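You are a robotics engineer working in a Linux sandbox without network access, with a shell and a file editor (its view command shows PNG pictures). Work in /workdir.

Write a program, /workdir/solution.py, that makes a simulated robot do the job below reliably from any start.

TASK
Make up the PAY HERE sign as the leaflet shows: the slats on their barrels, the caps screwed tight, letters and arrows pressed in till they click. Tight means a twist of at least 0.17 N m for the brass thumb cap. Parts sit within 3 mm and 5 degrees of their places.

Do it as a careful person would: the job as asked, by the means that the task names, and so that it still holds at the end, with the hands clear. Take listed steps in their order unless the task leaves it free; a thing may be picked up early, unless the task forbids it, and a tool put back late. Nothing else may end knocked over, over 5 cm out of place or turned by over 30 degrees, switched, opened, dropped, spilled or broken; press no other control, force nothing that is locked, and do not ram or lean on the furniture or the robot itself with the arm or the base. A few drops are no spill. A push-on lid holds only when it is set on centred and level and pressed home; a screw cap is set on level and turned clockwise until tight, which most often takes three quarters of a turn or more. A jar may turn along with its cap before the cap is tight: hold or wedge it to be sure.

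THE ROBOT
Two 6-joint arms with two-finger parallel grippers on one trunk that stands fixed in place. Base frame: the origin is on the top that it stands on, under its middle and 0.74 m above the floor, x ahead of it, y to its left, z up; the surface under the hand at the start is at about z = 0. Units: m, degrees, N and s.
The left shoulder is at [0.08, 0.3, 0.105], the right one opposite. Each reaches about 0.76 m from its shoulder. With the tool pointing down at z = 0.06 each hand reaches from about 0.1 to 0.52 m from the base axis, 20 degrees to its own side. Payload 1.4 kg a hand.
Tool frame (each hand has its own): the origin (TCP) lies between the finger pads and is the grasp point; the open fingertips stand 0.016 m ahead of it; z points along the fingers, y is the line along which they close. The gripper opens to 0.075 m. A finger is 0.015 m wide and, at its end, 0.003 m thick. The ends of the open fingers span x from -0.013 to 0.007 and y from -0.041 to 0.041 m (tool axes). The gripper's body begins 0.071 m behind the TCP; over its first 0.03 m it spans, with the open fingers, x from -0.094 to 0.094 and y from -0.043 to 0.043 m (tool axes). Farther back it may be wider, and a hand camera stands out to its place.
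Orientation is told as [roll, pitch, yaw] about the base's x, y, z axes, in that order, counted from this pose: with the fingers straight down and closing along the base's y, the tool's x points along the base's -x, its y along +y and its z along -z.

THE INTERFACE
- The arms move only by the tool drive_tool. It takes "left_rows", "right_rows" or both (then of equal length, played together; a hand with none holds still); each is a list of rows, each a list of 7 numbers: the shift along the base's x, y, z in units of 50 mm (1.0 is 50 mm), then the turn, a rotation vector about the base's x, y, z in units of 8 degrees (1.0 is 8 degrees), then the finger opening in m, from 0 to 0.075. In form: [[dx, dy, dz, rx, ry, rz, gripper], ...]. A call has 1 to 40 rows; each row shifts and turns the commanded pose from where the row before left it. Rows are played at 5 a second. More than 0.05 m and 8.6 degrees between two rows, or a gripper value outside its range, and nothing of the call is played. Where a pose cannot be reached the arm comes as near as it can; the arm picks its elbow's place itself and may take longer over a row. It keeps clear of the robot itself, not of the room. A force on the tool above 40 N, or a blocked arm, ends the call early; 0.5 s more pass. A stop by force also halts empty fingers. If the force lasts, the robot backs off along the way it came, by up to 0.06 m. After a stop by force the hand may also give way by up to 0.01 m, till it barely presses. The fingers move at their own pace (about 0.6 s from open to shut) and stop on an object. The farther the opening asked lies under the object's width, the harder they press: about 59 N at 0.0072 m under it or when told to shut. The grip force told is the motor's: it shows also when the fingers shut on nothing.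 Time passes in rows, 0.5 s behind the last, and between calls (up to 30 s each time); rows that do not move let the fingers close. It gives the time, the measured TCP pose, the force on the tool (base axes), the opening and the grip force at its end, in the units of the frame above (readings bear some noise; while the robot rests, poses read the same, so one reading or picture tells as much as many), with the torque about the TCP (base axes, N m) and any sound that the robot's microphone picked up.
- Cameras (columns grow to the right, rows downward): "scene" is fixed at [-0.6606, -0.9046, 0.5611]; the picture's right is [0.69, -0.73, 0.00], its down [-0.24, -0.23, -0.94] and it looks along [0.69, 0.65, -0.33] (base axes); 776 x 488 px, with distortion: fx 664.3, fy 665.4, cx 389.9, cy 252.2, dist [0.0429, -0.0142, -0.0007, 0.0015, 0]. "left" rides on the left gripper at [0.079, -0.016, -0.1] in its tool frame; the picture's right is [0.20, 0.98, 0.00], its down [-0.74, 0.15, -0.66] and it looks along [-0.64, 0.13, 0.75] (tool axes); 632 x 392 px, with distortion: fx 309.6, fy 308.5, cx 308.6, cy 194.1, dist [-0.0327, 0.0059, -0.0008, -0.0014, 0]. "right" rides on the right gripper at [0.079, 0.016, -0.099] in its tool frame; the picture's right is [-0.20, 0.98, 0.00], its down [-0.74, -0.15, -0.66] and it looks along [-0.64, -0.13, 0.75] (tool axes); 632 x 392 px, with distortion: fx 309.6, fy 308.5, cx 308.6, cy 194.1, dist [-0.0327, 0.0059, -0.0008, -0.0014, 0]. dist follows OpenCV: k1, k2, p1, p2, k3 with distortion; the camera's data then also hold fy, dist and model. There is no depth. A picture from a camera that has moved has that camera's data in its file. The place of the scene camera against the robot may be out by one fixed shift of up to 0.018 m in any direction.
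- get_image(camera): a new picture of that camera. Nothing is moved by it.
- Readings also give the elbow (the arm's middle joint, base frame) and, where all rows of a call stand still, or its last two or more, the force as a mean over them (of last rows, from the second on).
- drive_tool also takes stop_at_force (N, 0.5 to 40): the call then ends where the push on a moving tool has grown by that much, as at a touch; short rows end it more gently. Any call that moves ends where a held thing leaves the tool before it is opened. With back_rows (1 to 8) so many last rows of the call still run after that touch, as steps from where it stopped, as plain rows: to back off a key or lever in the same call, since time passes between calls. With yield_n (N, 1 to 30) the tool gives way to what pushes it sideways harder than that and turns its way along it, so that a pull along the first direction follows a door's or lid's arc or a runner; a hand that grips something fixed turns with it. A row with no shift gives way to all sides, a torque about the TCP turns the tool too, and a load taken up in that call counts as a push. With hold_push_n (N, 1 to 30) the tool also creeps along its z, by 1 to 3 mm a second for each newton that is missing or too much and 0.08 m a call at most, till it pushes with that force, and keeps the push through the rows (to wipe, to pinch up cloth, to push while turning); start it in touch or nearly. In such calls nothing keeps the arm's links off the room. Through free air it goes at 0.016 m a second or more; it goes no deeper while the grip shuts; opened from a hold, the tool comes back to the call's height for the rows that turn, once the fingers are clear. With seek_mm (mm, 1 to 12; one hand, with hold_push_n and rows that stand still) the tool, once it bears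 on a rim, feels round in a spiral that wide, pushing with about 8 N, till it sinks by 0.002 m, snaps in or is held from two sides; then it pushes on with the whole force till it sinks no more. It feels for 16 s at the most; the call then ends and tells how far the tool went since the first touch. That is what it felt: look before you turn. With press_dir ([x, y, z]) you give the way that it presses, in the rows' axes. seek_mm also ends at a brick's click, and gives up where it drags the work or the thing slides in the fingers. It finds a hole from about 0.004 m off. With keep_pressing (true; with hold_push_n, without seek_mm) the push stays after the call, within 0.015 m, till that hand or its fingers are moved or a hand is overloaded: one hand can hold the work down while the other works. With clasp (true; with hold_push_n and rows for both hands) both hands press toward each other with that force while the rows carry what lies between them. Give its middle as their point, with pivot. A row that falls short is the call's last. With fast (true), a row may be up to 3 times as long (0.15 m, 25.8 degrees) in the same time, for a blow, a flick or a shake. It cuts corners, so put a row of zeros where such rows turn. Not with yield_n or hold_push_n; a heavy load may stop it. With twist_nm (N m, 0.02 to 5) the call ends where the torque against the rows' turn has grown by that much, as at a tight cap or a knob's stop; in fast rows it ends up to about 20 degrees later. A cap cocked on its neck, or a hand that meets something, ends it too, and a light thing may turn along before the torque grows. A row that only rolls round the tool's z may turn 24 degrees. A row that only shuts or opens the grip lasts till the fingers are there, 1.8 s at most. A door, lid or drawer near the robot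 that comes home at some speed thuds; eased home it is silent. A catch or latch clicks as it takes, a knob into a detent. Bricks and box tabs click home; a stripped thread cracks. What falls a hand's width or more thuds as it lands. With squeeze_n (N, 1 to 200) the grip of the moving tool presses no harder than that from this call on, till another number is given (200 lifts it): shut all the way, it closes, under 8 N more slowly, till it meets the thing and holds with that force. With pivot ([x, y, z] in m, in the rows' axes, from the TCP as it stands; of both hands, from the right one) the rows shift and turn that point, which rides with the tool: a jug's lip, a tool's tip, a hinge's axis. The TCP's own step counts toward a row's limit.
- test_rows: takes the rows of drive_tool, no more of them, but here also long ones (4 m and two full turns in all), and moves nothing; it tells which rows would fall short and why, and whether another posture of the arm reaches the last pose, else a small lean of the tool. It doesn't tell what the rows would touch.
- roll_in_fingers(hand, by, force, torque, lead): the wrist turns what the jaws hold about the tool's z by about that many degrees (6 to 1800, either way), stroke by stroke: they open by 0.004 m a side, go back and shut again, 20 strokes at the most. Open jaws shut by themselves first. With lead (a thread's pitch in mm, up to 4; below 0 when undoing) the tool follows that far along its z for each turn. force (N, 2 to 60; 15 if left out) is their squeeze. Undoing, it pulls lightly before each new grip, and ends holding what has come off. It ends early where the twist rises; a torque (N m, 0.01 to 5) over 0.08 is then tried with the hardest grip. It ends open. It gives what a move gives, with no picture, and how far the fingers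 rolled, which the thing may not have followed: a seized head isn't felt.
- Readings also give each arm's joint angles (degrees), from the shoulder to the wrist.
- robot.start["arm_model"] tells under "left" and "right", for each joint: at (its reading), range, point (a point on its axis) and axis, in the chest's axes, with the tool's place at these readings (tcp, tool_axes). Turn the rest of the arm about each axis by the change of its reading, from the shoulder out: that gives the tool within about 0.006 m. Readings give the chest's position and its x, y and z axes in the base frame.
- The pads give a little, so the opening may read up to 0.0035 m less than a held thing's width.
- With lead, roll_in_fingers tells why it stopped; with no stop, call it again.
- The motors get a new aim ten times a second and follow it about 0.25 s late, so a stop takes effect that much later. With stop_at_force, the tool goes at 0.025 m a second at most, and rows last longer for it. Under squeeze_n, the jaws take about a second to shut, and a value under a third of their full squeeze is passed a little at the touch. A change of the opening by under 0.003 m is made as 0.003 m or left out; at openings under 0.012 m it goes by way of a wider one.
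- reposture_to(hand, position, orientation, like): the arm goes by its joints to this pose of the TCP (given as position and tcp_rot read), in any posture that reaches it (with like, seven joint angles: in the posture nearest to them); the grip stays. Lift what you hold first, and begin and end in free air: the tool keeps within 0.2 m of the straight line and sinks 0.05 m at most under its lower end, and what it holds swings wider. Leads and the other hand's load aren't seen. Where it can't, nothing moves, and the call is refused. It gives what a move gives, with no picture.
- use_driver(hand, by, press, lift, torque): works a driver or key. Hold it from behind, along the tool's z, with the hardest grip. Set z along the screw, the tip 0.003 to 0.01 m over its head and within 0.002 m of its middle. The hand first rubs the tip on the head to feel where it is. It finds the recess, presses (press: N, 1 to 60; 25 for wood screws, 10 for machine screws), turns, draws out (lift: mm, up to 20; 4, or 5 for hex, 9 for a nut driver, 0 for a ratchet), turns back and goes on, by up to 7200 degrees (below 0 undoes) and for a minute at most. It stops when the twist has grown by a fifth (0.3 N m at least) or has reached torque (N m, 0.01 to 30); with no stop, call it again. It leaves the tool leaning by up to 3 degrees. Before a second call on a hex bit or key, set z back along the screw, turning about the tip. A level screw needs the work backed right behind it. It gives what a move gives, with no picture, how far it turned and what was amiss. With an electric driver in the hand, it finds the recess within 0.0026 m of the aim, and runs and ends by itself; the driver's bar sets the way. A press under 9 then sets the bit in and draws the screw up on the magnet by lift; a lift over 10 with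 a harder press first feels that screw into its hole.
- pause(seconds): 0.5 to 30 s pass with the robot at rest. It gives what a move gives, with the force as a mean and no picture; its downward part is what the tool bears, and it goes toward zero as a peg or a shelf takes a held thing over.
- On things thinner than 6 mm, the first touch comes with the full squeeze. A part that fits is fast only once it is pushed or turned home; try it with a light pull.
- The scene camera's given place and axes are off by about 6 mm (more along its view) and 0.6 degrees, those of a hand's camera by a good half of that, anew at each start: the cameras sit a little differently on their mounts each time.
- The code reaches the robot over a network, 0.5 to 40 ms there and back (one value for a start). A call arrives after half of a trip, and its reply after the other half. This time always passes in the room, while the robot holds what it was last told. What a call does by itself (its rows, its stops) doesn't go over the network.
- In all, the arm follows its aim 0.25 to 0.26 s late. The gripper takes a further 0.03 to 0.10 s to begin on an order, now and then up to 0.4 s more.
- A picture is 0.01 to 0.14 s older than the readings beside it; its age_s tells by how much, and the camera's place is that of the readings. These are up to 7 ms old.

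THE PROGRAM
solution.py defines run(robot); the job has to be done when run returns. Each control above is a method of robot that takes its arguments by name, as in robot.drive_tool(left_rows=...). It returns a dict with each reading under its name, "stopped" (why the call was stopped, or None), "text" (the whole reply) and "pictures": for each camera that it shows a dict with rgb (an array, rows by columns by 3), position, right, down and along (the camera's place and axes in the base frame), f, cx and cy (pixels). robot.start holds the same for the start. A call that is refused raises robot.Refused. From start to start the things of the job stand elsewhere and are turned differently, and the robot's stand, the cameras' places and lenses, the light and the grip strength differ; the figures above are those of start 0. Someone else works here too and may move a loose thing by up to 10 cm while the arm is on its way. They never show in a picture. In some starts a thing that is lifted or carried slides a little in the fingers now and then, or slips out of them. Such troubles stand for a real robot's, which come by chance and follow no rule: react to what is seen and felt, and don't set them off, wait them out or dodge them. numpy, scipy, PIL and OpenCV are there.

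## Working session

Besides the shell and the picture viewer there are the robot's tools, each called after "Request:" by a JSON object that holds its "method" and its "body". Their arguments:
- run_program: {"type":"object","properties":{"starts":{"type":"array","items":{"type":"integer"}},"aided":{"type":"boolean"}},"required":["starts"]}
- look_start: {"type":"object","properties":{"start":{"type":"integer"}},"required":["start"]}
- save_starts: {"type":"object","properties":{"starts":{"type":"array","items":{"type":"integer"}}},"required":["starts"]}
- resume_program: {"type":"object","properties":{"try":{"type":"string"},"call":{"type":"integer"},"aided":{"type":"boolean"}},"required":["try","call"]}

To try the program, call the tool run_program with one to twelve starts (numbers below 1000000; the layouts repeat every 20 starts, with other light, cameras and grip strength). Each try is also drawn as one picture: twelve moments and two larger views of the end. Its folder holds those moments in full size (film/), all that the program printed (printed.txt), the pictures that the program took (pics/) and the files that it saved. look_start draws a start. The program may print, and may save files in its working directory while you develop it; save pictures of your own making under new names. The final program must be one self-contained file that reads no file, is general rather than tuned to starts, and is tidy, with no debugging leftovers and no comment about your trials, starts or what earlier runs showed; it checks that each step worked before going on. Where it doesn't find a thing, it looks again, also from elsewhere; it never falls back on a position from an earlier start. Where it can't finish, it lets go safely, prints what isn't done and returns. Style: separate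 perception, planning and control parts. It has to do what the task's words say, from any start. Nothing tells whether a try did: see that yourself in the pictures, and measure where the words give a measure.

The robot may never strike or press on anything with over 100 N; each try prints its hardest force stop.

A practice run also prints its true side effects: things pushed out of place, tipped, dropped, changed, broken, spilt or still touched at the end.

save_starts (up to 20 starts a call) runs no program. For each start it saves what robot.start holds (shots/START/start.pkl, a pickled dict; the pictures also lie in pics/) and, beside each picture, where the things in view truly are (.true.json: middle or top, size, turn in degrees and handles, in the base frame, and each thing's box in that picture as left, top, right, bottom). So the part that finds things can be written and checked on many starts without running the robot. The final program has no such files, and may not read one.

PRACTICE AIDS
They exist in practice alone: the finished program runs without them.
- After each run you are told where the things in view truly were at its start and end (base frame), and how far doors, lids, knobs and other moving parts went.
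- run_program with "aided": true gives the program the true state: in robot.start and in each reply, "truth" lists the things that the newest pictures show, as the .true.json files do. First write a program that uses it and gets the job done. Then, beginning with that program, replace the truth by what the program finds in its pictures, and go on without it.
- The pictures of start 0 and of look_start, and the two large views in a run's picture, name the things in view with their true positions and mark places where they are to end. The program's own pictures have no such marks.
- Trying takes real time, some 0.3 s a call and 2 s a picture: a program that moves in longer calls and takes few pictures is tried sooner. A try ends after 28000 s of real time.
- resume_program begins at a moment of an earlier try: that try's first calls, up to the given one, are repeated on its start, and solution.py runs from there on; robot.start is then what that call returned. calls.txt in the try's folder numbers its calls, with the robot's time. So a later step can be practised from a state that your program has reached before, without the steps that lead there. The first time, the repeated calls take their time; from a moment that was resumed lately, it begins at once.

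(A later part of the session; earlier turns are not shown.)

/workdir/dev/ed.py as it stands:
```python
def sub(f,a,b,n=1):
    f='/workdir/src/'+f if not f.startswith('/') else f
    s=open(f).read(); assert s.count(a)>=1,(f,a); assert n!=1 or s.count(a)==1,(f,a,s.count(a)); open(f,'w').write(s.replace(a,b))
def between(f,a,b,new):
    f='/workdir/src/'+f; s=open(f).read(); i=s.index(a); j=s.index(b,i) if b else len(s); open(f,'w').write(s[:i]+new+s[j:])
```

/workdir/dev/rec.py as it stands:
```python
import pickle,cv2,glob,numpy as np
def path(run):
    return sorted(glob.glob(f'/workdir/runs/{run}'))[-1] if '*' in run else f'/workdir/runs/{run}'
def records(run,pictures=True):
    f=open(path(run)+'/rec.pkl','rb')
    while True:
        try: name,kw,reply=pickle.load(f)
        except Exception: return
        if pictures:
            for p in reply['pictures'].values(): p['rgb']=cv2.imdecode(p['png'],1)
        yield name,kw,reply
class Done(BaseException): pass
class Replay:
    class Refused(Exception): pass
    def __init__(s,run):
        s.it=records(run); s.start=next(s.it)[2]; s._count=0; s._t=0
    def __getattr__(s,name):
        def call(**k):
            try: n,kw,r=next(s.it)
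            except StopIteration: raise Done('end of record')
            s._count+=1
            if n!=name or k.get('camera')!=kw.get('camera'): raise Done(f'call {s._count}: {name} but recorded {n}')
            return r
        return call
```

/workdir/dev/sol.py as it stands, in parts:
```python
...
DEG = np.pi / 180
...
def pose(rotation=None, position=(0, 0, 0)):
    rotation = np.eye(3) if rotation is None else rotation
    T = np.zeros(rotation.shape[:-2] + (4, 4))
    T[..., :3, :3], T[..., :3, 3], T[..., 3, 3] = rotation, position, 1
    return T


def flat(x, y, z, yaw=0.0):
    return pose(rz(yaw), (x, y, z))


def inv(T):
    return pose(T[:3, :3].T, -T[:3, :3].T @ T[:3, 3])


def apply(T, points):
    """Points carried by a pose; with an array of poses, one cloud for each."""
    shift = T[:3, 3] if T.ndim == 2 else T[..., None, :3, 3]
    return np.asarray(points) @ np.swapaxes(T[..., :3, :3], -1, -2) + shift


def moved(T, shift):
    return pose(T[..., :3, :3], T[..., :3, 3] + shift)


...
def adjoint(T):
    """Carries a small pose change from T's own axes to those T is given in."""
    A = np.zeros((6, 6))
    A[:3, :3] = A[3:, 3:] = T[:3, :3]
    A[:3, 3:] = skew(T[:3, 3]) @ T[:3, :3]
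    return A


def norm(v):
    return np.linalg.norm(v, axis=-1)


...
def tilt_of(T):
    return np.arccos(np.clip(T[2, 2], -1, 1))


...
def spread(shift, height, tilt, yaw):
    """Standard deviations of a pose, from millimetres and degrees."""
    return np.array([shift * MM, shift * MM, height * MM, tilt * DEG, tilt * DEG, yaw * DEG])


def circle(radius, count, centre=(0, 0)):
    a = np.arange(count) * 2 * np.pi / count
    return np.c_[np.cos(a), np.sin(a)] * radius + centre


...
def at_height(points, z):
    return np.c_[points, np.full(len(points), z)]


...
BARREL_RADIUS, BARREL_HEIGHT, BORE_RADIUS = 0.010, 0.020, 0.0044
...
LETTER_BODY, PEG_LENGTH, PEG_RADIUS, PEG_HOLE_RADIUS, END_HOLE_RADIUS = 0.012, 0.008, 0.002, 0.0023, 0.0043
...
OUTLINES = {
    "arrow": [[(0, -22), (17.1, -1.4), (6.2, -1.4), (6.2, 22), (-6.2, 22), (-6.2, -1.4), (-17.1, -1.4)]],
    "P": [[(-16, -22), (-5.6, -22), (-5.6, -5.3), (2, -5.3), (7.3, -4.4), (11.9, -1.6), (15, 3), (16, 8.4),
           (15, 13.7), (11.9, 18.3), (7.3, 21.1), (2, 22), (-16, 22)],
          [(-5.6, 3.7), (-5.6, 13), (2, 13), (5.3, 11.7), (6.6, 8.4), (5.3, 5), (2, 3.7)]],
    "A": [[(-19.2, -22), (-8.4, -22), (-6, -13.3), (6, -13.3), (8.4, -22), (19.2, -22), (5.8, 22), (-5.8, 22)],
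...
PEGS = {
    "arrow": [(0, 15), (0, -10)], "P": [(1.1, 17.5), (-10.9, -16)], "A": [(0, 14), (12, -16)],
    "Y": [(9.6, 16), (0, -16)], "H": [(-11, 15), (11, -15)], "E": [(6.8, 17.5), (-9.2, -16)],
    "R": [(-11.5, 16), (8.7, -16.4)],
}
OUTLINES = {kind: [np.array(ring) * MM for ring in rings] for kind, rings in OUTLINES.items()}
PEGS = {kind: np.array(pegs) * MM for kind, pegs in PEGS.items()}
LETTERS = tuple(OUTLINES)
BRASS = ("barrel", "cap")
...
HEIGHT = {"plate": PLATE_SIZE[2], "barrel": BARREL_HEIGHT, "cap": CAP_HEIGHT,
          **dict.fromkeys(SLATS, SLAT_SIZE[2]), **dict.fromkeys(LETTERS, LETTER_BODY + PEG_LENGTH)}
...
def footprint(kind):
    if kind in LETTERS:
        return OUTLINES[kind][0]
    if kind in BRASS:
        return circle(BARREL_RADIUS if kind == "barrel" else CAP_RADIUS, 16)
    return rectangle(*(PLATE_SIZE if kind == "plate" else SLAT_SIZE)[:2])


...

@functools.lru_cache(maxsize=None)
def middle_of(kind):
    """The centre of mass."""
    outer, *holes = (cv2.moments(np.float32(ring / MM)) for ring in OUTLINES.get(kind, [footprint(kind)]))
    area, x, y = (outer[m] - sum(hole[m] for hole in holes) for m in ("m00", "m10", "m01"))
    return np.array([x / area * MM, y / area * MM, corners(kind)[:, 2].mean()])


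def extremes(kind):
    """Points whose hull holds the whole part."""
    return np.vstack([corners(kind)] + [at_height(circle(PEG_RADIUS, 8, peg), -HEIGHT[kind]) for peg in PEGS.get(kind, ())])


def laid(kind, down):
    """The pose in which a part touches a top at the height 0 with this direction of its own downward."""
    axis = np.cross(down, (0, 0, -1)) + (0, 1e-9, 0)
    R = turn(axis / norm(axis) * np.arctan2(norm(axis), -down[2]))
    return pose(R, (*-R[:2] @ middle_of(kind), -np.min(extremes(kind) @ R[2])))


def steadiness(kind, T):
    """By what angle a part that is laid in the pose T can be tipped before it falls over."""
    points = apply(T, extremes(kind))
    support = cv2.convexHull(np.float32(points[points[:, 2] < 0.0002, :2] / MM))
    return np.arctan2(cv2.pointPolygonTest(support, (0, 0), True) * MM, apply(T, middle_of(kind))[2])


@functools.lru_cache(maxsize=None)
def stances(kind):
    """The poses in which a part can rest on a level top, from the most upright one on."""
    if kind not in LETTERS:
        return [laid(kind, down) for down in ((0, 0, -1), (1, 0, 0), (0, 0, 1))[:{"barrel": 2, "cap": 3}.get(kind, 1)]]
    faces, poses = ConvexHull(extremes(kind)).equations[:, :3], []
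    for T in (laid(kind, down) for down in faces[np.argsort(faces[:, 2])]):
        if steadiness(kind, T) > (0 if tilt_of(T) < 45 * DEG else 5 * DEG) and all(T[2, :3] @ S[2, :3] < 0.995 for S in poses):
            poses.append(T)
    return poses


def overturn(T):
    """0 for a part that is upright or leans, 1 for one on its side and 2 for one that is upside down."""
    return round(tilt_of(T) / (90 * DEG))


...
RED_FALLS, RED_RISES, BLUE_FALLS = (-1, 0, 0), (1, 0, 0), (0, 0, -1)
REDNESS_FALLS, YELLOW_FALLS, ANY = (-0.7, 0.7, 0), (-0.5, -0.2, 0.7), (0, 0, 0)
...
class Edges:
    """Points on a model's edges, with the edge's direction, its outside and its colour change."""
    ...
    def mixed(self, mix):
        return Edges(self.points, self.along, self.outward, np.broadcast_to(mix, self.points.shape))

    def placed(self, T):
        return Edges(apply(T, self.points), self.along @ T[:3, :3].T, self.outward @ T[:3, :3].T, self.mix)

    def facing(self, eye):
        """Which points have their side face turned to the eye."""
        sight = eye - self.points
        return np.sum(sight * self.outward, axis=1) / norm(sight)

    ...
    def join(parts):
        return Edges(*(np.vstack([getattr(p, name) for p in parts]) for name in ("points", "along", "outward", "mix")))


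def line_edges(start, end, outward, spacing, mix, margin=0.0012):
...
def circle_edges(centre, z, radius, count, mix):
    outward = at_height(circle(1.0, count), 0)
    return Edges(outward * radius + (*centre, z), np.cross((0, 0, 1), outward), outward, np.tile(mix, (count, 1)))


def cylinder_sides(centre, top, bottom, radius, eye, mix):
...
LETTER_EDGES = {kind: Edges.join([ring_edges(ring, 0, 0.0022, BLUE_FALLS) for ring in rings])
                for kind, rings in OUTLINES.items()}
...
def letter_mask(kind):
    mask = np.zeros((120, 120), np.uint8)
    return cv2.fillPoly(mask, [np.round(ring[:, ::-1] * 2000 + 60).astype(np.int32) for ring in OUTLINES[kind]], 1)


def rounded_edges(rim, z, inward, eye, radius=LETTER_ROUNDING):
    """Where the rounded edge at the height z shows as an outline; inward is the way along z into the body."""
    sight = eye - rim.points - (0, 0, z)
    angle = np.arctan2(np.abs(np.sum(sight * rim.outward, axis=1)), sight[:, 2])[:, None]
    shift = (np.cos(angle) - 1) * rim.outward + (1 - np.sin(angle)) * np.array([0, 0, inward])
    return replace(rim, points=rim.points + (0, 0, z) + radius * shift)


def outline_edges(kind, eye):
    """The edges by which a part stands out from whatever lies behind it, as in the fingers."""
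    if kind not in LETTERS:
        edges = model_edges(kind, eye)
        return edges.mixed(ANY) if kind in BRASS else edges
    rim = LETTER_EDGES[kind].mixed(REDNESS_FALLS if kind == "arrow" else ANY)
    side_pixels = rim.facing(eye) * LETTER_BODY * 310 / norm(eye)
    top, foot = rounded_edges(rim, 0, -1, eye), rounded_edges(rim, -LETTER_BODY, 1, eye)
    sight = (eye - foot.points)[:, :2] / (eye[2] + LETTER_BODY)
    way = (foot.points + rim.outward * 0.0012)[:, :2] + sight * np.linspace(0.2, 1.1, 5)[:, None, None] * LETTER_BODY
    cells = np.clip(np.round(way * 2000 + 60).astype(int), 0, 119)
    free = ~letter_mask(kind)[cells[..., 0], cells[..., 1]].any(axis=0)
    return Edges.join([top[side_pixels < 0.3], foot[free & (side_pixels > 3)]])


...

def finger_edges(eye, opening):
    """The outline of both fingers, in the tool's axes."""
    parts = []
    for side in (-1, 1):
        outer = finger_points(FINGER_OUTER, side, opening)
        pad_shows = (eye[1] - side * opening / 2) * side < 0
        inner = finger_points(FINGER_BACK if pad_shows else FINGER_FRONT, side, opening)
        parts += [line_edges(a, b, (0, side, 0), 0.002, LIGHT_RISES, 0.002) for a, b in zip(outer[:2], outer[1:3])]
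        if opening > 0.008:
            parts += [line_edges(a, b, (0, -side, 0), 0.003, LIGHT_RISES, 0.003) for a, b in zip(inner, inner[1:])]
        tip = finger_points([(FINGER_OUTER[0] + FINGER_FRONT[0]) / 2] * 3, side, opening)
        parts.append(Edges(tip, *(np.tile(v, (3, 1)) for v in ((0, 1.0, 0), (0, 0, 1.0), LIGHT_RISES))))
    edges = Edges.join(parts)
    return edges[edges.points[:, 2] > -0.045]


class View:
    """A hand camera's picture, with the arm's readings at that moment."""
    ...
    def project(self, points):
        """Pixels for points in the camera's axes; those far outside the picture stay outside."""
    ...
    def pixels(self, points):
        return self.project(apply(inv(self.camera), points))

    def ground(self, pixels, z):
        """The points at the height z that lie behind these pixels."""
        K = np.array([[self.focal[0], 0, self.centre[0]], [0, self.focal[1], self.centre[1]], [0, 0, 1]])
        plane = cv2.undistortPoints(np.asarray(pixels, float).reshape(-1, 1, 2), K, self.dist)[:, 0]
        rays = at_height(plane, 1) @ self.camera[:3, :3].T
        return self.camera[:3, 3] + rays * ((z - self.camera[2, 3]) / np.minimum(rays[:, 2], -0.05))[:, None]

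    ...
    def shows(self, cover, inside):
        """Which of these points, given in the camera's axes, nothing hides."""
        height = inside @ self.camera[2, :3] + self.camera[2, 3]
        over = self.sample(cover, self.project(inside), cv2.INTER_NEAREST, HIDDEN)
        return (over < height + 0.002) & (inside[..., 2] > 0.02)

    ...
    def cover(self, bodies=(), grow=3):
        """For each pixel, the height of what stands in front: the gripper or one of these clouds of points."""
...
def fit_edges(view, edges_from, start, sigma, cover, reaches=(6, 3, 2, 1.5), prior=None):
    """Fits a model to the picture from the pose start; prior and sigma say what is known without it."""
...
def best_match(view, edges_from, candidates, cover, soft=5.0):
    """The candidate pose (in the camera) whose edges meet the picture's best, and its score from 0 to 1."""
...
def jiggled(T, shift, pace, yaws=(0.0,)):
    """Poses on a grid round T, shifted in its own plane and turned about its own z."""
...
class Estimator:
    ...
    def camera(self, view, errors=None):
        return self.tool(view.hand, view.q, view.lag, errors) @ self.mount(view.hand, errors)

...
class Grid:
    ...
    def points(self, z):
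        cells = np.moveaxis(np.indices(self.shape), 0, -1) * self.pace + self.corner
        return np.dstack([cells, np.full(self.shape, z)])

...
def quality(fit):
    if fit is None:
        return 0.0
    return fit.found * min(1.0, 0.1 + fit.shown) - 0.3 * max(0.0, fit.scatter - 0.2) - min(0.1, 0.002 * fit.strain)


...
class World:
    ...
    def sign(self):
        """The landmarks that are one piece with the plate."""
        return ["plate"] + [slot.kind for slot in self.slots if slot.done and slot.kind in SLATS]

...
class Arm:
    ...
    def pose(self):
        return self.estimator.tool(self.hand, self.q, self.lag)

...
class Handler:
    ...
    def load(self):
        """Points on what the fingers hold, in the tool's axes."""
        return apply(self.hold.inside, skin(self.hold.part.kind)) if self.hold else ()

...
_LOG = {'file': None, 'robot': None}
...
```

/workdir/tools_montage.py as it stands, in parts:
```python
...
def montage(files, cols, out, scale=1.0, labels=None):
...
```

Request:
{"method": "run_program", "body": {"starts": [2,4,7,13], "aided": true}}

```text
start 2: the program ran to its end; ended at 508 s after 289 calls; force stops 0; side effects: none; picture: runs/017_start2/film.png
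truly, at the start (base frame, m): brass barrel middle [0.438, 0.135, 0.01], turned 119.0 degrees; brass barrel middle [0.432, 0.04, 0.01], turned -41.0 degrees; brass barrel middle [0.128, -0.012, 0.01], turned 148.0 degrees; brass barrel middle [0.203, -0.229, 0.01], turned 12.0 degrees; oak slat middle [0.369, 0.386, 0.006], turned 0.0 degrees; walnut slat middle [0.376, -0.108, 0.006], turned -3.0 degrees; brass thumb cap middle [0.463, -0.223, 0.007], turned 18.0 degrees; brass thumb cap middle [0.346, -0.19, 0.007], turned -46.0 degrees; brass thumb cap middle [0.445, -0.31, 0.007], turned 112.0 degrees; brass thumb cap middle [0.195, -0.038, 0.007], turned -26.0 degrees; p-shaped letter middle [0.507, 0.623, 0.01], turned -63.0 degrees; a-shaped letter middle [0.145, 0.641, 0.009], turned -175.0 degrees; red arrow middle [0.44, 0.697, 0.01], turned 170.0 degrees; h-shaped letter middle [0.175, 0.093, 0.01], turned 148.0 degrees; e-shaped letter middle [0.42, 0.526, 0.014], turned -90.0 degrees; r-shaped letter middle [0.076, 0.501, 0.01], turned -62.0 degrees
truly, at the end (base frame, m): brass barrel middle [0.262, 0.397, 0.021], turned 150.0 degrees; brass barrel middle [0.122, 0.473, 0.01], turned 36.0 degrees; brass barrel middle [0.128, -0.012, 0.01], turned 148.0 degrees; brass barrel middle [0.203, -0.229, 0.01], turned 12.0 degrees; oak slat middle [0.369, 0.386, 0.006], turned 0.0 degrees; walnut slat middle [0.376, -0.108, 0.006], turned -3.0 degrees; brass thumb cap middle [0.249, -0.42, 0.007], turned 2.0 degrees; brass thumb cap middle [0.346, -0.19, 0.007], turned -46.0 degrees; brass thumb cap middle [0.318, -0.129, 0.019], turned 33.0 degrees; brass thumb cap middle [0.309, -0.377, 0.012], turned 126.0 degrees; p-shaped letter middle [0.402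, 0.343, 0.007], turned 132.0 degrees; a-shaped letter middle [0.376, 0.121, 0.028], turned 138.0 degrees; y-shaped letter middle [0.377, 0.689, 0.009], turned 95.0 degrees; red arrow middle [0.165, 0.144, 0.009], turned -55.0 degrees; h-shaped letter middle [0.175, 0.093, 0.01], turned 148.0 degrees; e-shaped letter middle [0.177, 0.039, 0.014], turned 102.0 degrees

start 4: the program ran to its end; ended at 426 s after 252 calls; force stops 0; side effects: sg barrel3 on the floor; sg cap4 on the floor; picture: runs/017_start4/film.png
truly, at the start (base frame, m): brass barrel middle [0.44, -0.314, 0.01], turned -87.0 degrees; brass barrel middle [0.452, -0.012, 0.01], turned -14.0 degrees; brass barrel middle [0.39, -0.209, 0.01], turned 1.0 degrees; brass barrel middle [0.302, -0.142, 0.01], turned 109.0 degrees; oak slat middle [0.328, 0.423, 0.006], turned 0.0 degrees; walnut slat middle [0.241, -0.049, 0.006], turned 174.0 degrees; brass thumb cap middle [0.047, -0.117, 0.007], turned -124.0 degrees; brass thumb cap middle [0.317, -0.301, 0.007], turned -65.0 degrees; brass thumb cap middle [0.424, 0.107, 0.007], turned 80.0 degrees; brass thumb cap middle [0.493, -0.081, 0.007], turned 120.0 degrees; red arrow middle [0.481, 0.615, 0.01], turned -179.0 degrees; p-shaped letter middle [0.392, 0.341, 0.01], turned 15.0 degrees; a-shaped letter middle [0.124, 0.589, 0.009], turned 171.0 degrees; y-shaped letter middle [0.207, 0.72, 0.009], turned -45.0 degrees; red arrow middle [0.554, 0.448, 0.01], turned -172.0 degrees; h-shaped letter middle [0.399, 0.23, 0.01], turned -102.0 degrees
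truly, at the end (base frame, m): brass barrel middle [0.44, -0.314, 0.01], turned -87.0 degrees; brass barrel middle [0.453, 0.043, 0.01], turned -18.0 degrees; brass barrel middle [0.302, -0.142, 0.01], turned 109.0 degrees; oak slat middle [0.328, 0.423, 0.006], turned 0.0 degrees; walnut slat middle [0.241, -0.049, 0.006], turned 174.0 degrees; brass thumb cap middle [0.423, -0.151, 0.012], turned -44.0 degrees; brass thumb cap middle [0.317, -0.301, 0.007], turned -65.0 degrees; brass thumb cap middle [0.195, 0.142, 0.025], turned 130.0 degrees; red arrow middle [0.467, 0.313, 0.015], turned -90.0 degrees; p-shaped letter middle [0.234, 0.2, 0.028], turned -115.0 degrees; a-shaped letter middle [0.124, 0.589, 0.009], turned 171.0 degrees; y-shaped letter middle [0.175, -0.131, 0.01], turned 49.0 degrees; red arrow middle [0.554, 0.448, 0.01], turned -172.0 degrees; h-shaped letter middle [0.399, 0.23, 0.01], turned -102.0 degrees; e-shaped letter middle [0.355, 0.698, 0.01], turned -89.0 degrees; r-shaped letter middle [0.119, 0.244, 0.01], turned 91.0 degrees

start 7: the program ran to its end; ended at 492 s after 282 calls; force stops 0; side effects: none; picture: runs/017_start7/film.png
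truly, at the start (base frame, m): brass barrel middle [0.37, -0.22, 0.01], turned -154.0 degrees; brass barrel middle [0.121, -0.17, 0.01], turned -167.0 degrees; brass barrel middle [0.458, 0.032, 0.01], turned 120.0 degrees; brass barrel middle [0.18, -0.015, 0.01], turned 20.0 degrees; oak slat middle [0.364, 0.384, 0.006], turned -179.0 degrees; walnut slat middle [0.399, -0.065, 0.006], turned -1.0 degrees; brass thumb cap middle [0.344, -0.134, 0.007], turned 145.0 degrees; brass thumb cap middle [0.193, -0.149, 0.007], turned 82.0 degrees; brass thumb cap middle [0.47, -0.198, 0.007], turned 58.0 degrees; brass thumb cap middle [0.354, -0.359, 0.007], turned -83.0 degrees; red arrow middle [0.468, 0.212, 0.01], turned -78.0 degrees; p-shaped letter middle [0.541, 0.578, 0.01], turned 170.0 degrees; y-shaped letter middle [0.42, 0.466, 0.014], turned -90.0 degrees; red arrow middle [0.115, 0.489, 0.01], turned 159.0 degrees; h-shaped letter middle [0.27, 0.466, 0.014], turned -90.0 degrees; e-shaped letter middle [0.488, 0.299, 0.01], turned 108.0 degrees
truly, at the end (base frame, m): brass barrel middle [0.37, -0.22, 0.01], turned -154.0 degrees; brass barrel middle [0.137, -0.149, 0.009], turned -11.0 degrees; brass barrel middle [0.458, 0.031, 0.01], turned 120.0 degrees; brass barrel middle [0.386, -0.366, 0.01], turned 111.0 degrees; oak slat middle [0.364, 0.384, 0.006], turned -179.0 degrees; walnut slat middle [0.399, -0.065, 0.006], turned -1.0 degrees; brass thumb cap middle [0.27, -0.432, 0.012], turned 168.0 degrees; brass thumb cap middle [0.47, -0.198, 0.007], turned 58.0 degrees; brass thumb cap middle [0.427, -0.383, 0.007], turned -96.0 degrees; red arrow middle [0.482, 0.199, 0.009], turned -47.0 degrees; p-shaped letter middle [0.541, 0.578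, 0.01], turned 170.0 degrees; a-shaped letter middle [0.45, 0.35, 0.015], turned -2.0 degrees; y-shaped letter middle [0.42, 0.466, 0.014], turned -90.0 degrees; red arrow middle [0.252, -0.312, 0.009], turned 114.0 degrees; h-shaped letter middle [0.438, 0.058, 0.025], turned -59.0 degrees; r-shaped letter middle [0.284, -0.186, 0.015], turned -1.0 degrees

start 13: the program ran to its end; ended at 477 s after 294 calls; force stops 0; side effects: none; picture: runs/017_start13/film.png
truly, at the start (base frame, m): brass barrel middle [0.486, -0.352, 0.01], turned 114.0 degrees; brass barrel middle [0.448, -0.179, 0.01], turned -177.0 degrees; brass barrel middle [0.447, -0.072, 0.01], turned 109.0 degrees; brass barrel middle [0.337, -0.359, 0.01], turned -51.0 degrees; oak slat middle [0.297, 0.178, 0.006], turned 0.0 degrees; walnut slat middle [0.376, -0.271, 0.006], turned -4.0 degrees; brass thumb cap middle [0.505, -0.132, 0.007], turned 118.0 degrees; brass thumb cap middle [0.227, -0.403, 0.007], turned 8.0 degrees; brass thumb cap middle [0.34, -0.427, 0.007], turned 85.0 degrees; red arrow middle [0.167, 0.301, 0.01], turned 84.0 degrees; p-shaped letter middle [0.306, 0.456, 0.01], turned -120.0 degrees; a-shaped letter middle [0.172, 0.036, 0.009], turned -178.0 degrees; y-shaped letter middle [0.456, 0.051, 0.009], turned 88.0 degrees; red arrow middle [0.487, 0.46, 0.01], turned -119.0 degrees; h-shaped letter middle [0.27, 0.266, 0.014], turned -90.0 degrees; e-shaped letter middle [0.503, 0.379, 0.01], turned -90.0 degrees
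truly, at the end (base frame, m): brass barrel middle [0.404, -0.366, 0.009], turned -88.0 degrees; brass barrel middle [0.448, -0.179, 0.01], turned -177.0 degrees; brass barrel middle [0.447, -0.072, 0.01], turned 109.0 degrees; brass barrel middle [0.219, -0.483, 0.009], turned 54.0 degrees; oak slat middle [0.267, 0.175, 0.006], turned 0.0 degrees; walnut slat middle [0.376, -0.272, 0.006], turned -4.0 degrees; brass thumb cap middle [0.505, -0.132, 0.007], turned 118.0 degrees; brass thumb cap middle [0.413, -0.411, 0.007], turned 164.0 degrees; brass thumb cap middle [0.28, 0.297, 0.019], turned -31.0 degrees; brass thumb cap middle [0.269, -0.304, 0.012], turned -7.0 degrees; p-shaped letter middle [0.389, 0.364, 0.022], turned 107.0 degrees; a-shaped letter middle [0.172, 0.036, 0.009], turned -178.0 degrees; y-shaped letter middle [0.362, -0.239, 0.017], turned 92.0 degrees; red arrow middle [0.487, 0.46, 0.01], turned -119.0 degrees; h-shaped letter middle [0.15, -0.115, 0.022], turned -81.0 degrees; e-shaped letter middle [0.251, -0.022, 0.028], turned -20.0 degrees
```

```bash
cd /workdir/dev; cp ../tmp/sol_016.py ../solution.py; for s in 2 4 7 13; do echo == $s; grep -h "DROP\|VIEW\|SETBACK" ../runs/017_start$s/log.txt | awk '/DROP|SETBACK/{printf "\n%s",$0;n=0} /VIEW/{n++; if(n==2||n==1&&0){sub(/.*VIEW [^ ]* [^ ]* /," -> ");printf "%s",$0}}' | sed 's/array//;s/  */ /g' | cut -c1-140; done
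cat > drops.py <<'E'
import pickle,sys
from rec import *
from sol import *
def load_drops(runs=('017_start2','017_start4','017_start7','017_start13')):
    out=[]
    for run in runs:
        f=open(path(run)+'/views.pkl','rb'); L={}
        while True:
            try: x=pickle.load(f); L[x[0]]=x
            except EOFError: break
        for i,(n,k,r) in enumerate(records(run,False)):
            if i in L:
                c,kind,gid,tr,cam,mount,white,op,floor=L[i]; p=r['pictures'][k['camera']]; p['rgb']=cv2.imdecode(p['png'],1)
                v=View(k['camera'],p,op); v.camera,v.mount,v.white=cam,mount,white
                out.append(dict(run=run,c=c,kind=kind,gid=gid,tr=tr,view=v,floor=floor,all=r.get('truth')))
    return out
if __name__=='__main__':
    sys.path.insert(0,'/workdir'); from tools_montage import montage
    D=[d for d in load_drops() if d['tr'] and eval(sys.argv[1])]; ims=[];lab=[]
    for d in D:
        v=d['view']; c=np.array(d['tr']['centre']); u=v.pixels(c); s=310*0.036/norm(c-v.camera[:3,3])
        M=np.array([[s/80,0,u[0]-s],[0,s/80,u[1]-s]]); im=cv2.warpAffine(v.rgb[...,::-1],M,(160,160),flags=cv2.WARP_INVERSE_MAP|cv2.INTER_CUBIC)
        ims.append(np.ascontiguousarray(im[::-1,::-1])); lab.append(f"{d['run'][9:]}c{d['c']} {d['kind'][:3]} {d['tr']['tilt']}")
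    montage(ims,10,'/workdir/tmp/a.png',labels=lab,scale=1); print(len(ims))
E
python3 drops.py "d['kind'] in BRASS"
```

```text
== 2

c68 t96 DROP arrow natural 0.06 [270.9 176.5 118. ] -> None
c92 t142 DROP E turned 0.06 [237.6 73.1 78.4] -> (([177., 39., 14.]), 102.0, 90)
c114 t191 DROP R turned 0.06 [ 157.1 -111.6 73.6] -> (([ 160., -104., 10.]), 40.0, 180)
c134 t230 DROP A turned 0.06 [350.8 107.7 90.5] -> (([376., 121., 28.]), 138.0, 180)
c158 t265 DROP P natural 0.06 [375. 384.9 112. ] -> (([402., 343., 7.]), 132.0, 26)
c179 t304 DROP E turned 0.06 [428. -95.3 84.2] -> None
c198 t342 DROP cap turned 0.06 [ 335.2 -108.2 76.4] -> (([ 318., -129., 19.]), 33.0, 180)
c217 t381 DROP cap natural 0.06 [ 252.1 -420.2 100. ] -> (([ 249., -420., 7.]), 2.0, 0)
c238 t423 DROP cap turned 0.06 [ 300.9 -357.5 61.2] -> (([ 309., -377., 12.]), 126.0, 87)
c261 t463 DROP barrel turned 0.06 [259. 389. 70.9] -> (([262., 397., 21.]), 150.0, 90)
c281 t498 DROP barrel natural 0.06 [166.1 449.9 100. ] -> (([122., 473., 10.]), 36.0, 180)
== 4

c66 t98 DROP R natural 0.06 [176. 219.9 118. ] -> (([119., 244., 10.]), 91.0, 180)
c84 t127 DROP P turned 0.06 [195.3 173.6 77.1] -> (([234., 200., 28.]), -115.0, 180)
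c104 t160 DROP E natural 0.06 [321.4 434.1 112. ] -> None
c112 t177 SETBACK the arrow is not where it was
c130 t200 DROP arrow natural 0.06 [426.5 429. 112. ] -> None
c153 t238 DROP Y turned 0.06 [ 195.1 -143.1 57.8] -> (([ 175., -131., 10.]), 49.0, 180)
c174 t279 DROP cap natural 0.06 [ 387.2 -411.9 100. ] -> None
c193 t314 DROP cap turned 0.06 [ 441.5 -118.4 67.5] -> (([ 423., -151., 12.]), -44.0, 85)
c218 t361 DROP cap turned 0.06 [172. 128.6 88.7] -> (([195., 142., 25.]), 130.0, 180)
c240 t402 DROP barrel natural 0.06 [ 249.3 -428. 100. ] -> None
c250 t423 SETBACK the barrel is not where it was
== 7

c67 t97 DROP arrow turned 0.06 [ 238.5 -287.2 59.4]
c82 t126 DROP R turned 0.06 [ 262. -186.8 56.2] -> None
c98 t158 DROP E turned 0.06 [272. 135.2 74.1] -> None
c119 t194 DROP H natural 0.06 [393.8 109.2 118.1] -> (([438., 58., 25.]), -59.0, 90)
c141 t237 DROP E turned 0.06 [396.2 232.5 89.5] -> (([458., 235., 10.]), 87.0, 180)
c164 t281 DROP A turned 0.06 [422.3 369.1 68.4] -> (([450., 350., 15.]), -2.0, 29)
c186 t324 DROP cap turned 0.06 [ 189.3 -415.6 74.7] -> (([ 141., -404., 12.]), 160.0, 87)
c208 t368 DROP cap turned 0.06 [ 331.5 -443.1 69.7] -> (([ 270., -432., 12.]), 168.0, 87)
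c232 t407 DROP cap turned 0.06 [ 416.8 -408.7 73.4] -> (([ 427., -383., 7.]), -96.0, 180)
c252 t443 DROP barrel turned 0.06 [ 156.5 -116.6 64.8] -> (([ 137., -149., 9.]), -11.0, 90)
c274 t481 DROP barrel natural 0.06 [ 348.9 -319.5 100. ] -> (([ 386., -366., 10.]), 111.0, 180)
== 13

c68 t94 DROP E turned 0.06 [249.6 -60.5 76.7] -> None
c92 t136 DROP arrow turned 0.06 [363.4 -70.2 90.6] -> (([376., -75., 33.]), 29.0, 90)
c110 t167 DROP E turned 0.06 [378.3 194.8 84.1] -> None
c135 t214 DROP Y natural 0.06 [ 412.3 -285.7 112. ] -> (([ 363., -237., 17.]), 100.0, 93)
c160 t254 DROP P turned 0.06 [395.3 352.6 82.8] -> (([389., 364., 22.]), 107.0, 180)
c180 t287 DROP H natural 0.06 [158.6 -81.8 100. ] -> (([ 150., -115., 22.]), -81.0, 90)
c202 t331 DROP cap turned 0.06 [289.1 312.3 81.2]
c217 t360 DROP cap natural 0.06 [ 276.3 -286.9 112. ] -> (([ 269., -304., 12.]), -7.0, 85)
c241 t395 DROP cap natural 0.06 [ 418.7 -427.2 100. ] -> (([ 413., -411., 7.]), 164.0, 0)
c263 t428 DROP barrel natural 0.06 [ 192.9 -416.8 100. ] -> (([ 219., -483., 9.]), 54.0, 90)
c286 t462 DROP barrel turned 0.06 [ 445.7 -296.1 81.1] -> (([ 404., -366., 9.]), -88.0, 90)
65
```

View /workdir/tmp/a.png

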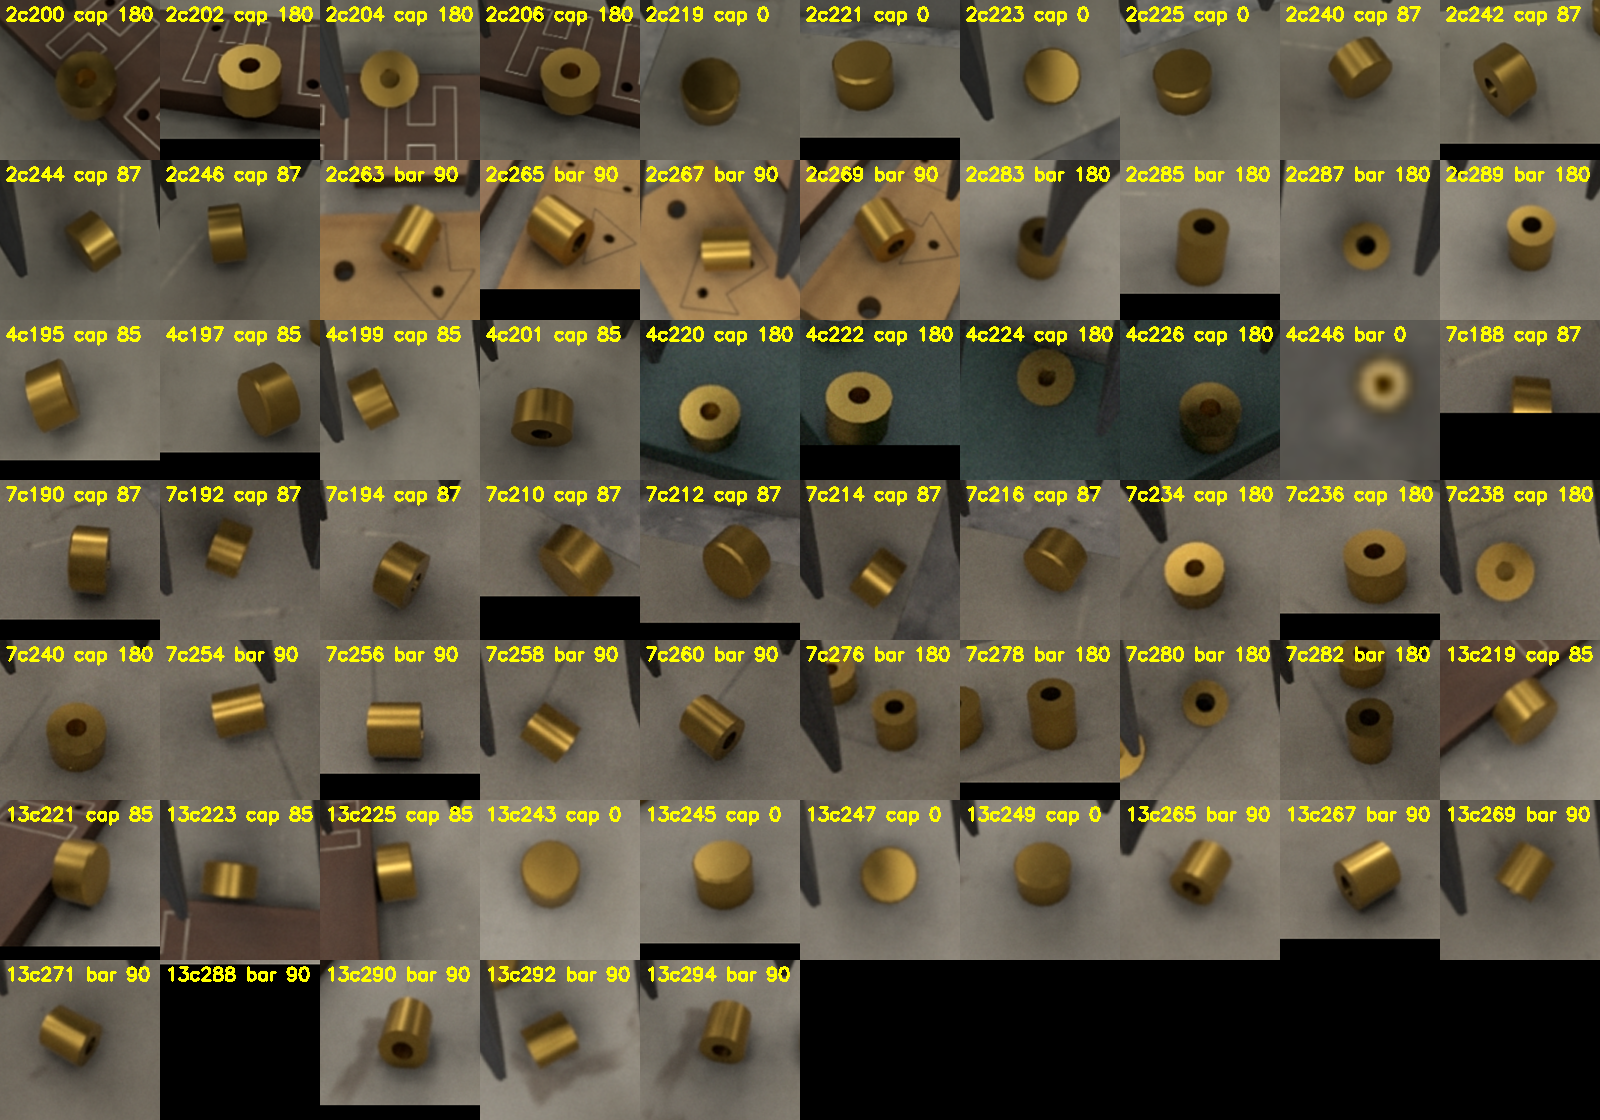

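```bash
cd /workdir/dev; python3 - <<'E'
import re
s=open('drops.py').read()
s=s.replace("    return out\n","""    for d in out:   # the truth of another view of the same drop, if this one has none
        same=[e['tr'] for e in out if e['gid']==d['gid'] and e['run']==d['run'] and e['tr'] and e['kind']==d['kind']]
        if same and not d['tr']: d['tr']=same[-1]
    return [d for d in out if d['tr'] and d['tr']['centre'][2]>-0.01 and d['view'].shows(d['view'].cover(),apply(inv(d['view'].camera),[d['tr']['centre']]))[0]]
""")
open('drops.py','w').write(s)
E
python3 drops.py "d['kind'] in LETTERS"
```

```text
50
```

View /workdir/tmp/a.png

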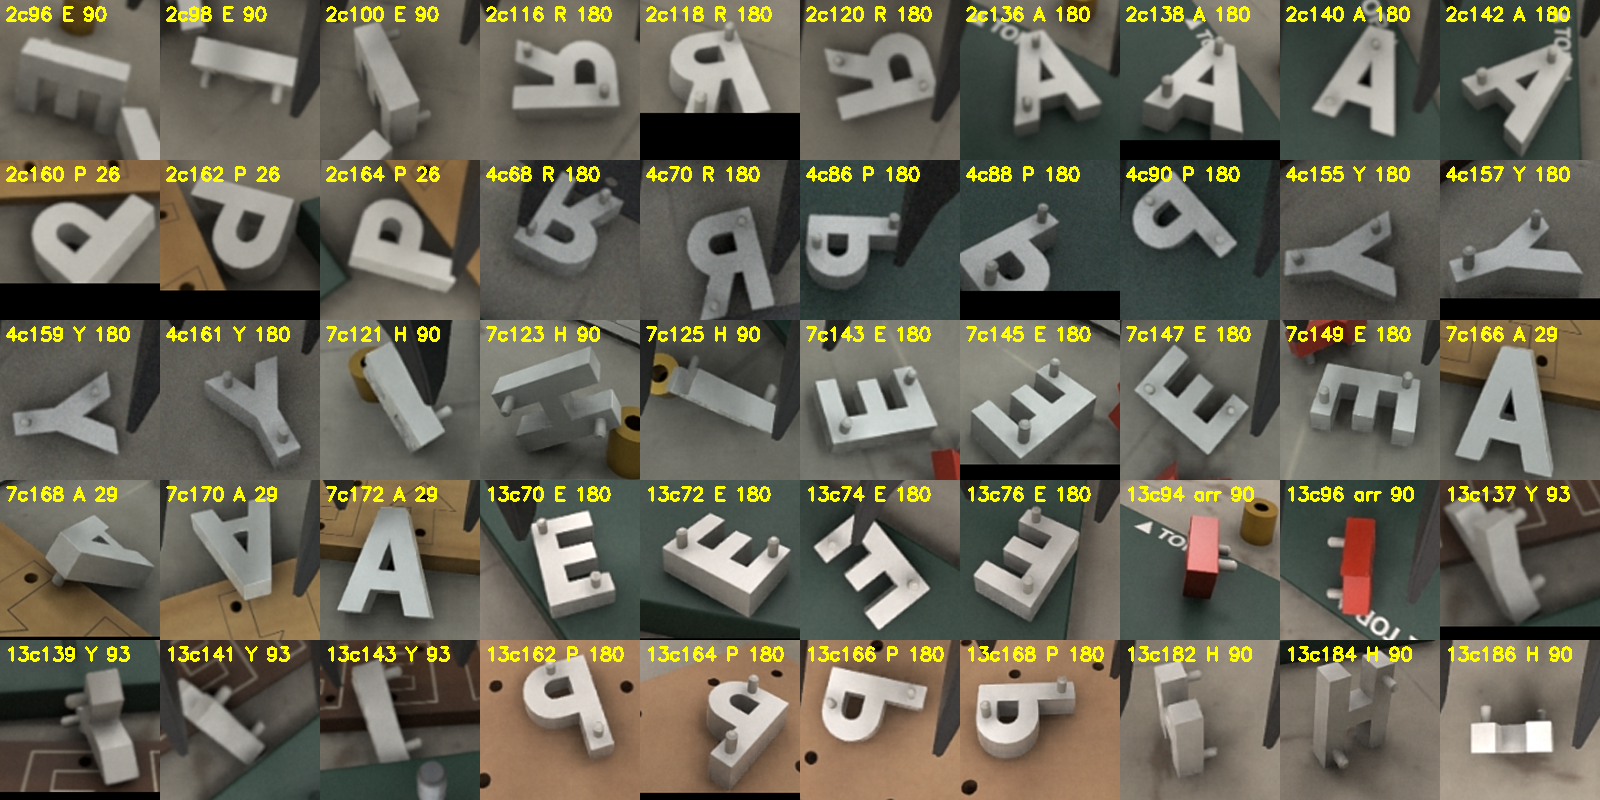

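```bash
cd /workdir/dev; cat > e2.py <<'E'
from ed import *
sub('40_tracking.py','''def rounded_edges(rim''','''def in_letter(kind, points):
    """Which points lie within a letter's outline."""
    cells = np.clip(np.round(points[..., :2] * 2000 + 60).astype(int), 0, 119)
    return letter_mask(kind)[cells[..., 0], cells[..., 1]] > 0


def rounded_edges(rim''')
sub('40_tracking.py','''    cells = np.clip(np.round(way * 2000 + 60).astype(int), 0, 119)
    free = ~letter_mask(kind)[cells[..., 0], cells[..., 1]].any(axis=0)
    return Edges.join([top[side_pixels < 0.3], foot[free & (side_pixels > 3)]])
''','''    return Edges.join([top[side_pixels < 0.3], foot[~in_letter(kind, way).any(axis=0) & (side_pixels > 3)]])
''')
sub('40_tracking.py','''def finger_edges(eye, opening):''','''@functools.lru_cache(maxsize=None)
def folds(kind):
    """The edges all round a part's body, and for each point the normals of the two faces that meet there."""
    if kind in BRASS:
        rim, depth = circle_edges((0, 0), 0, footprint(kind).max(), 36, ANY), HEIGHT[kind]
    else:
        rim, depth = LETTER_EDGES[kind], LETTER_BODY
    up = np.tile((0, 0, 1.0), (len(rim), 1))
    pieces = [(rim, up), (rim.placed(flat(0, 0, -depth)), -up)]
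    for ring in OUTLINES.get(kind, ()):
        normals = np.cross(at_height(np.roll(ring, -1, axis=0) - ring, 0), (0, 0, 1))
        normals /= norm(normals)[:, None]
        for corner, before, after in zip(ring, np.roll(normals, 1, axis=0), normals):
            if np.cross(before, after)[2] > 0:
                edges = line_edges(np.r_[corner, 0], np.r_[corner, -depth], before, 0.0022, ANY)
                pieces.append((edges, np.tile(after, (len(edges), 1))))
    edges = Edges.join([edges for edges, _ in pieces])
    return edges, edges.outward, np.vstack([normals for _, normals in pieces])


def toppled_edges(kind, up, eye):
    """The edges of a part that lies with its direction up upward: its outline, the rims of its well lit faces, its pegs and holes."""
    edges, first, second = folds(kind)
    sight = eye - edges.points
    shown = np.array([np.sum(sight * normals, axis=1) > 0.05 * norm(sight) for normals in (first, second)])
    light = np.maximum([first @ up, second @ up], 0)
    outline = replace(edges, outward=first + second)
    creases = replace(edges, outward=(second - first) * np.sign(light[0] - light[1])[:, None])
    creases, sole = creases[shown.all(axis=0) & (np.abs(light[0] - light[1]) > 0.5)], shown[0] != shown[1]
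    if kind in BRASS:
        ends = [(0, eye[2])] * (kind == "barrel") + [(-HEIGHT[kind], -HEIGHT[kind] - eye[2])]
        return Edges.join([outline[sole].mixed(YELLOW_FALLS),
                           cylinder_sides(np.zeros(2), 0, -HEIGHT[kind], footprint(kind).max(), eye, YELLOW_FALLS)]
                          + [circle_edges((0, 0), z, BORE_RADIUS, 20, RED_RISES if kind == "barrel" else ANY)
                             for z, ahead in ends if ahead > 0.25 * norm(eye)])
    lit = np.sum(light * shown, axis=0) > 0.5
    parts = ([outline[sole].mixed(REDNESS_FALLS), creases.mixed(RED_FALLS)] if kind == "arrow" else
             [outline[sole & lit].mixed(BLUE_FALLS), outline[sole & ~lit], creases.mixed(BLUE_FALLS)])
    for peg in PEGS[kind]:
        tip = circle_edges(peg, -HEIGHT[kind], PEG_RADIUS, 8, ANY)
        parts += [cylinder_sides(peg, -LETTER_BODY, -HEIGHT[kind], PEG_RADIUS, eye, ANY), tip[tip.facing(eye) * (eye[2] + HEIGHT[kind]) > 0]]
    edges = Edges.join(parts)
    sight = eye - edges.points
    way = edges.points + sight / norm(sight)[:, None] * np.arange(0.002, 0.05, 0.003)[:, None, None]
    inner = np.all([in_letter(kind, way + (*aside, 0)) for aside in circle(0.0008, 4)], axis=0)
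    return edges[~np.any(inner & (np.abs(way[..., 2] + LETTER_BODY / 2) < LETTER_BODY / 2 - 0.0004), axis=0)]


def finger_edges(eye, opening):''')
E
python3 e2.py; cd ..; python3 build.py; cd dev; cat > t20.py <<'E'
from drops import *
import sol,time,copy
sol._LOG['file']=open('/dev/null','w')
def blurred(view,sigma):
    v=copy.copy(view); v.rgb=cv2.GaussianBlur(view.rgb,(0,0),sigma); return v
def stance_guesses(view,kind,point,floor,cover,count=6):
    px=view.focal[0]/norm(point-view.camera[:3,3])*0.001
    soft=blurred(view,1.2*px); out=[]
    for S in stances(kind):
        scored=[]
        for yaw in np.arange(0,360 if kind!='barrel' else 180,12 if kind in LETTERS or overturn(S)==1 else 400)*DEG:
            T=flat(0,0,floor,yaw)@S
            z=apply(T,middle_of(kind))[2]
            T=moved(T,view.ground(view.pixels(point),z)[0]*(1,1,0))
            steps=np.arange(-7,8)*0.002
            cands=moved(np.broadcast_to(T,(225,4,4)),at_height(np.array(list(itertools.product(steps,steps))),0))
            X,s=best_match(soft,functools.partial(toppled_edges,kind,T[2,:3]),inv(view.camera)@cands,cover,soft=4/px)
            scored.append((s,view.camera@X))
        out+=scored
    out.sort(key=lambda x:-x[0]); return out[:count]
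def refine(view,kind,T,cover):
    ef=functools.partial(toppled_edges,kind,T[2,:3]); mid=pose(T[:3,:3].T,middle_of(kind)); L=T@mid
    start,s=best_match(view,ef,inv(view.camera)@jiggled(L,0.0024,0.0006,np.arange(-8,9,2)*DEG)@inv(mid),cover)
    lever=adjoint(mid)*spread(5,1.2,2.5,8)
    fit=fit_edges(view,ef,start,lever@lever.T,cover,(3,2,1.5))
    return (view.camera@fit.X,fit,s) if fit else (T,None,0)
if __name__=='__main__':
    sys.path.insert(0,'/workdir'); from tools_montage import montage
    D=[d for d in load_drops() if eval(sys.argv[1])]; ims=[];lab=[]; rng=np.random.default_rng(0); t0=time.time()
    for d in D:
        v=d['view']; c=np.array(d['tr']['centre']); cover=v.cover(); k=d['kind']
        G=stance_guesses(v,k,c+np.r_[rng.uniform(-.003,.003,2),0],d['floor'][0],cover)
        R=sorted([refine(v,k,T,cover) for s,T in G],key=lambda r:-quality(r[1])); T,fit,s=R[0]
        u=v.pixels(c); s=310*0.038/norm(c-v.camera[:3,3])
        M=np.array([[s/80,0,u[0]-s],[0,s/80,u[1]-s]]); im=cv2.warpAffine(v.rgb[...,::-1],M,(160,160),flags=cv2.WARP_INVERSE_MAP|cv2.INTER_CUBIC)
        X=inv(v.camera)@T
        for p in v.project(apply(X,toppled_edges(k,T[2,:3],inv(X)[:3,3]).points)): cv2.circle(im,tuple(np.round((p-u+s)*80/s).astype(int)),1,(255,0,255),-1)
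        ims.append(np.ascontiguousarray(im[::-1,::-1])); lab.append(f"{d['c']} {d['tr']['tilt']}/{tilt_of(T)/DEG:.0f} q{quality(fit):.2f}")
    montage(ims,10,'/workdir/tmp/a.png',labels=lab,scale=1); print(len(ims),(time.time()-t0)/len(ims))
E
python3 t20.py "d['kind'] in LETTERS"
```

```text
50 2.01482928276062
```

View /workdir/tmp/a.png

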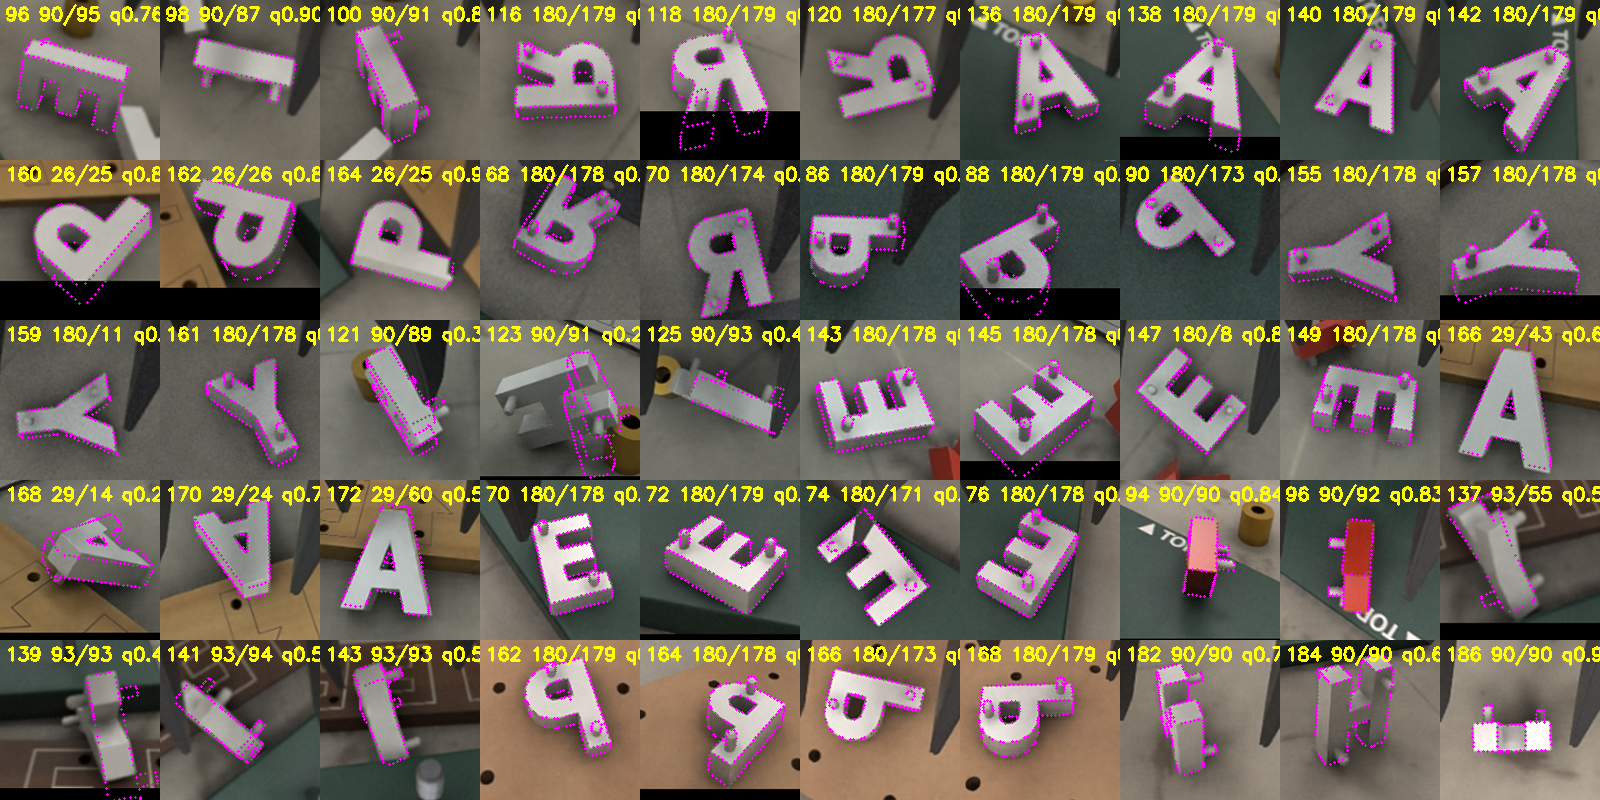

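```bash
cd /workdir/dev; sed -i 's/lab.append(f"{d\[.c.\]} {d\[.tr.\]\[.tilt.\]}\/{tilt_of(T)\/DEG:.0f} q{quality(fit):.2f}")/lab.append(f"{d['"'"'tr'"'"']['"'"'tilt'"'"']}\/{tilt_of(T)\/DEG:.0f} {quality(fit)*100:.0f} {fit.found*100:.0f}")/; s/spread(5,1.2,2.5,8)/spread(5,3,4,8)/; s/cover,(3,2,1.5))/cover,(5,3,2,1.5))/' t20.py; python3 t20.py "d['kind'] in BRASS"
```

```text
62 0.2206317993902391
```

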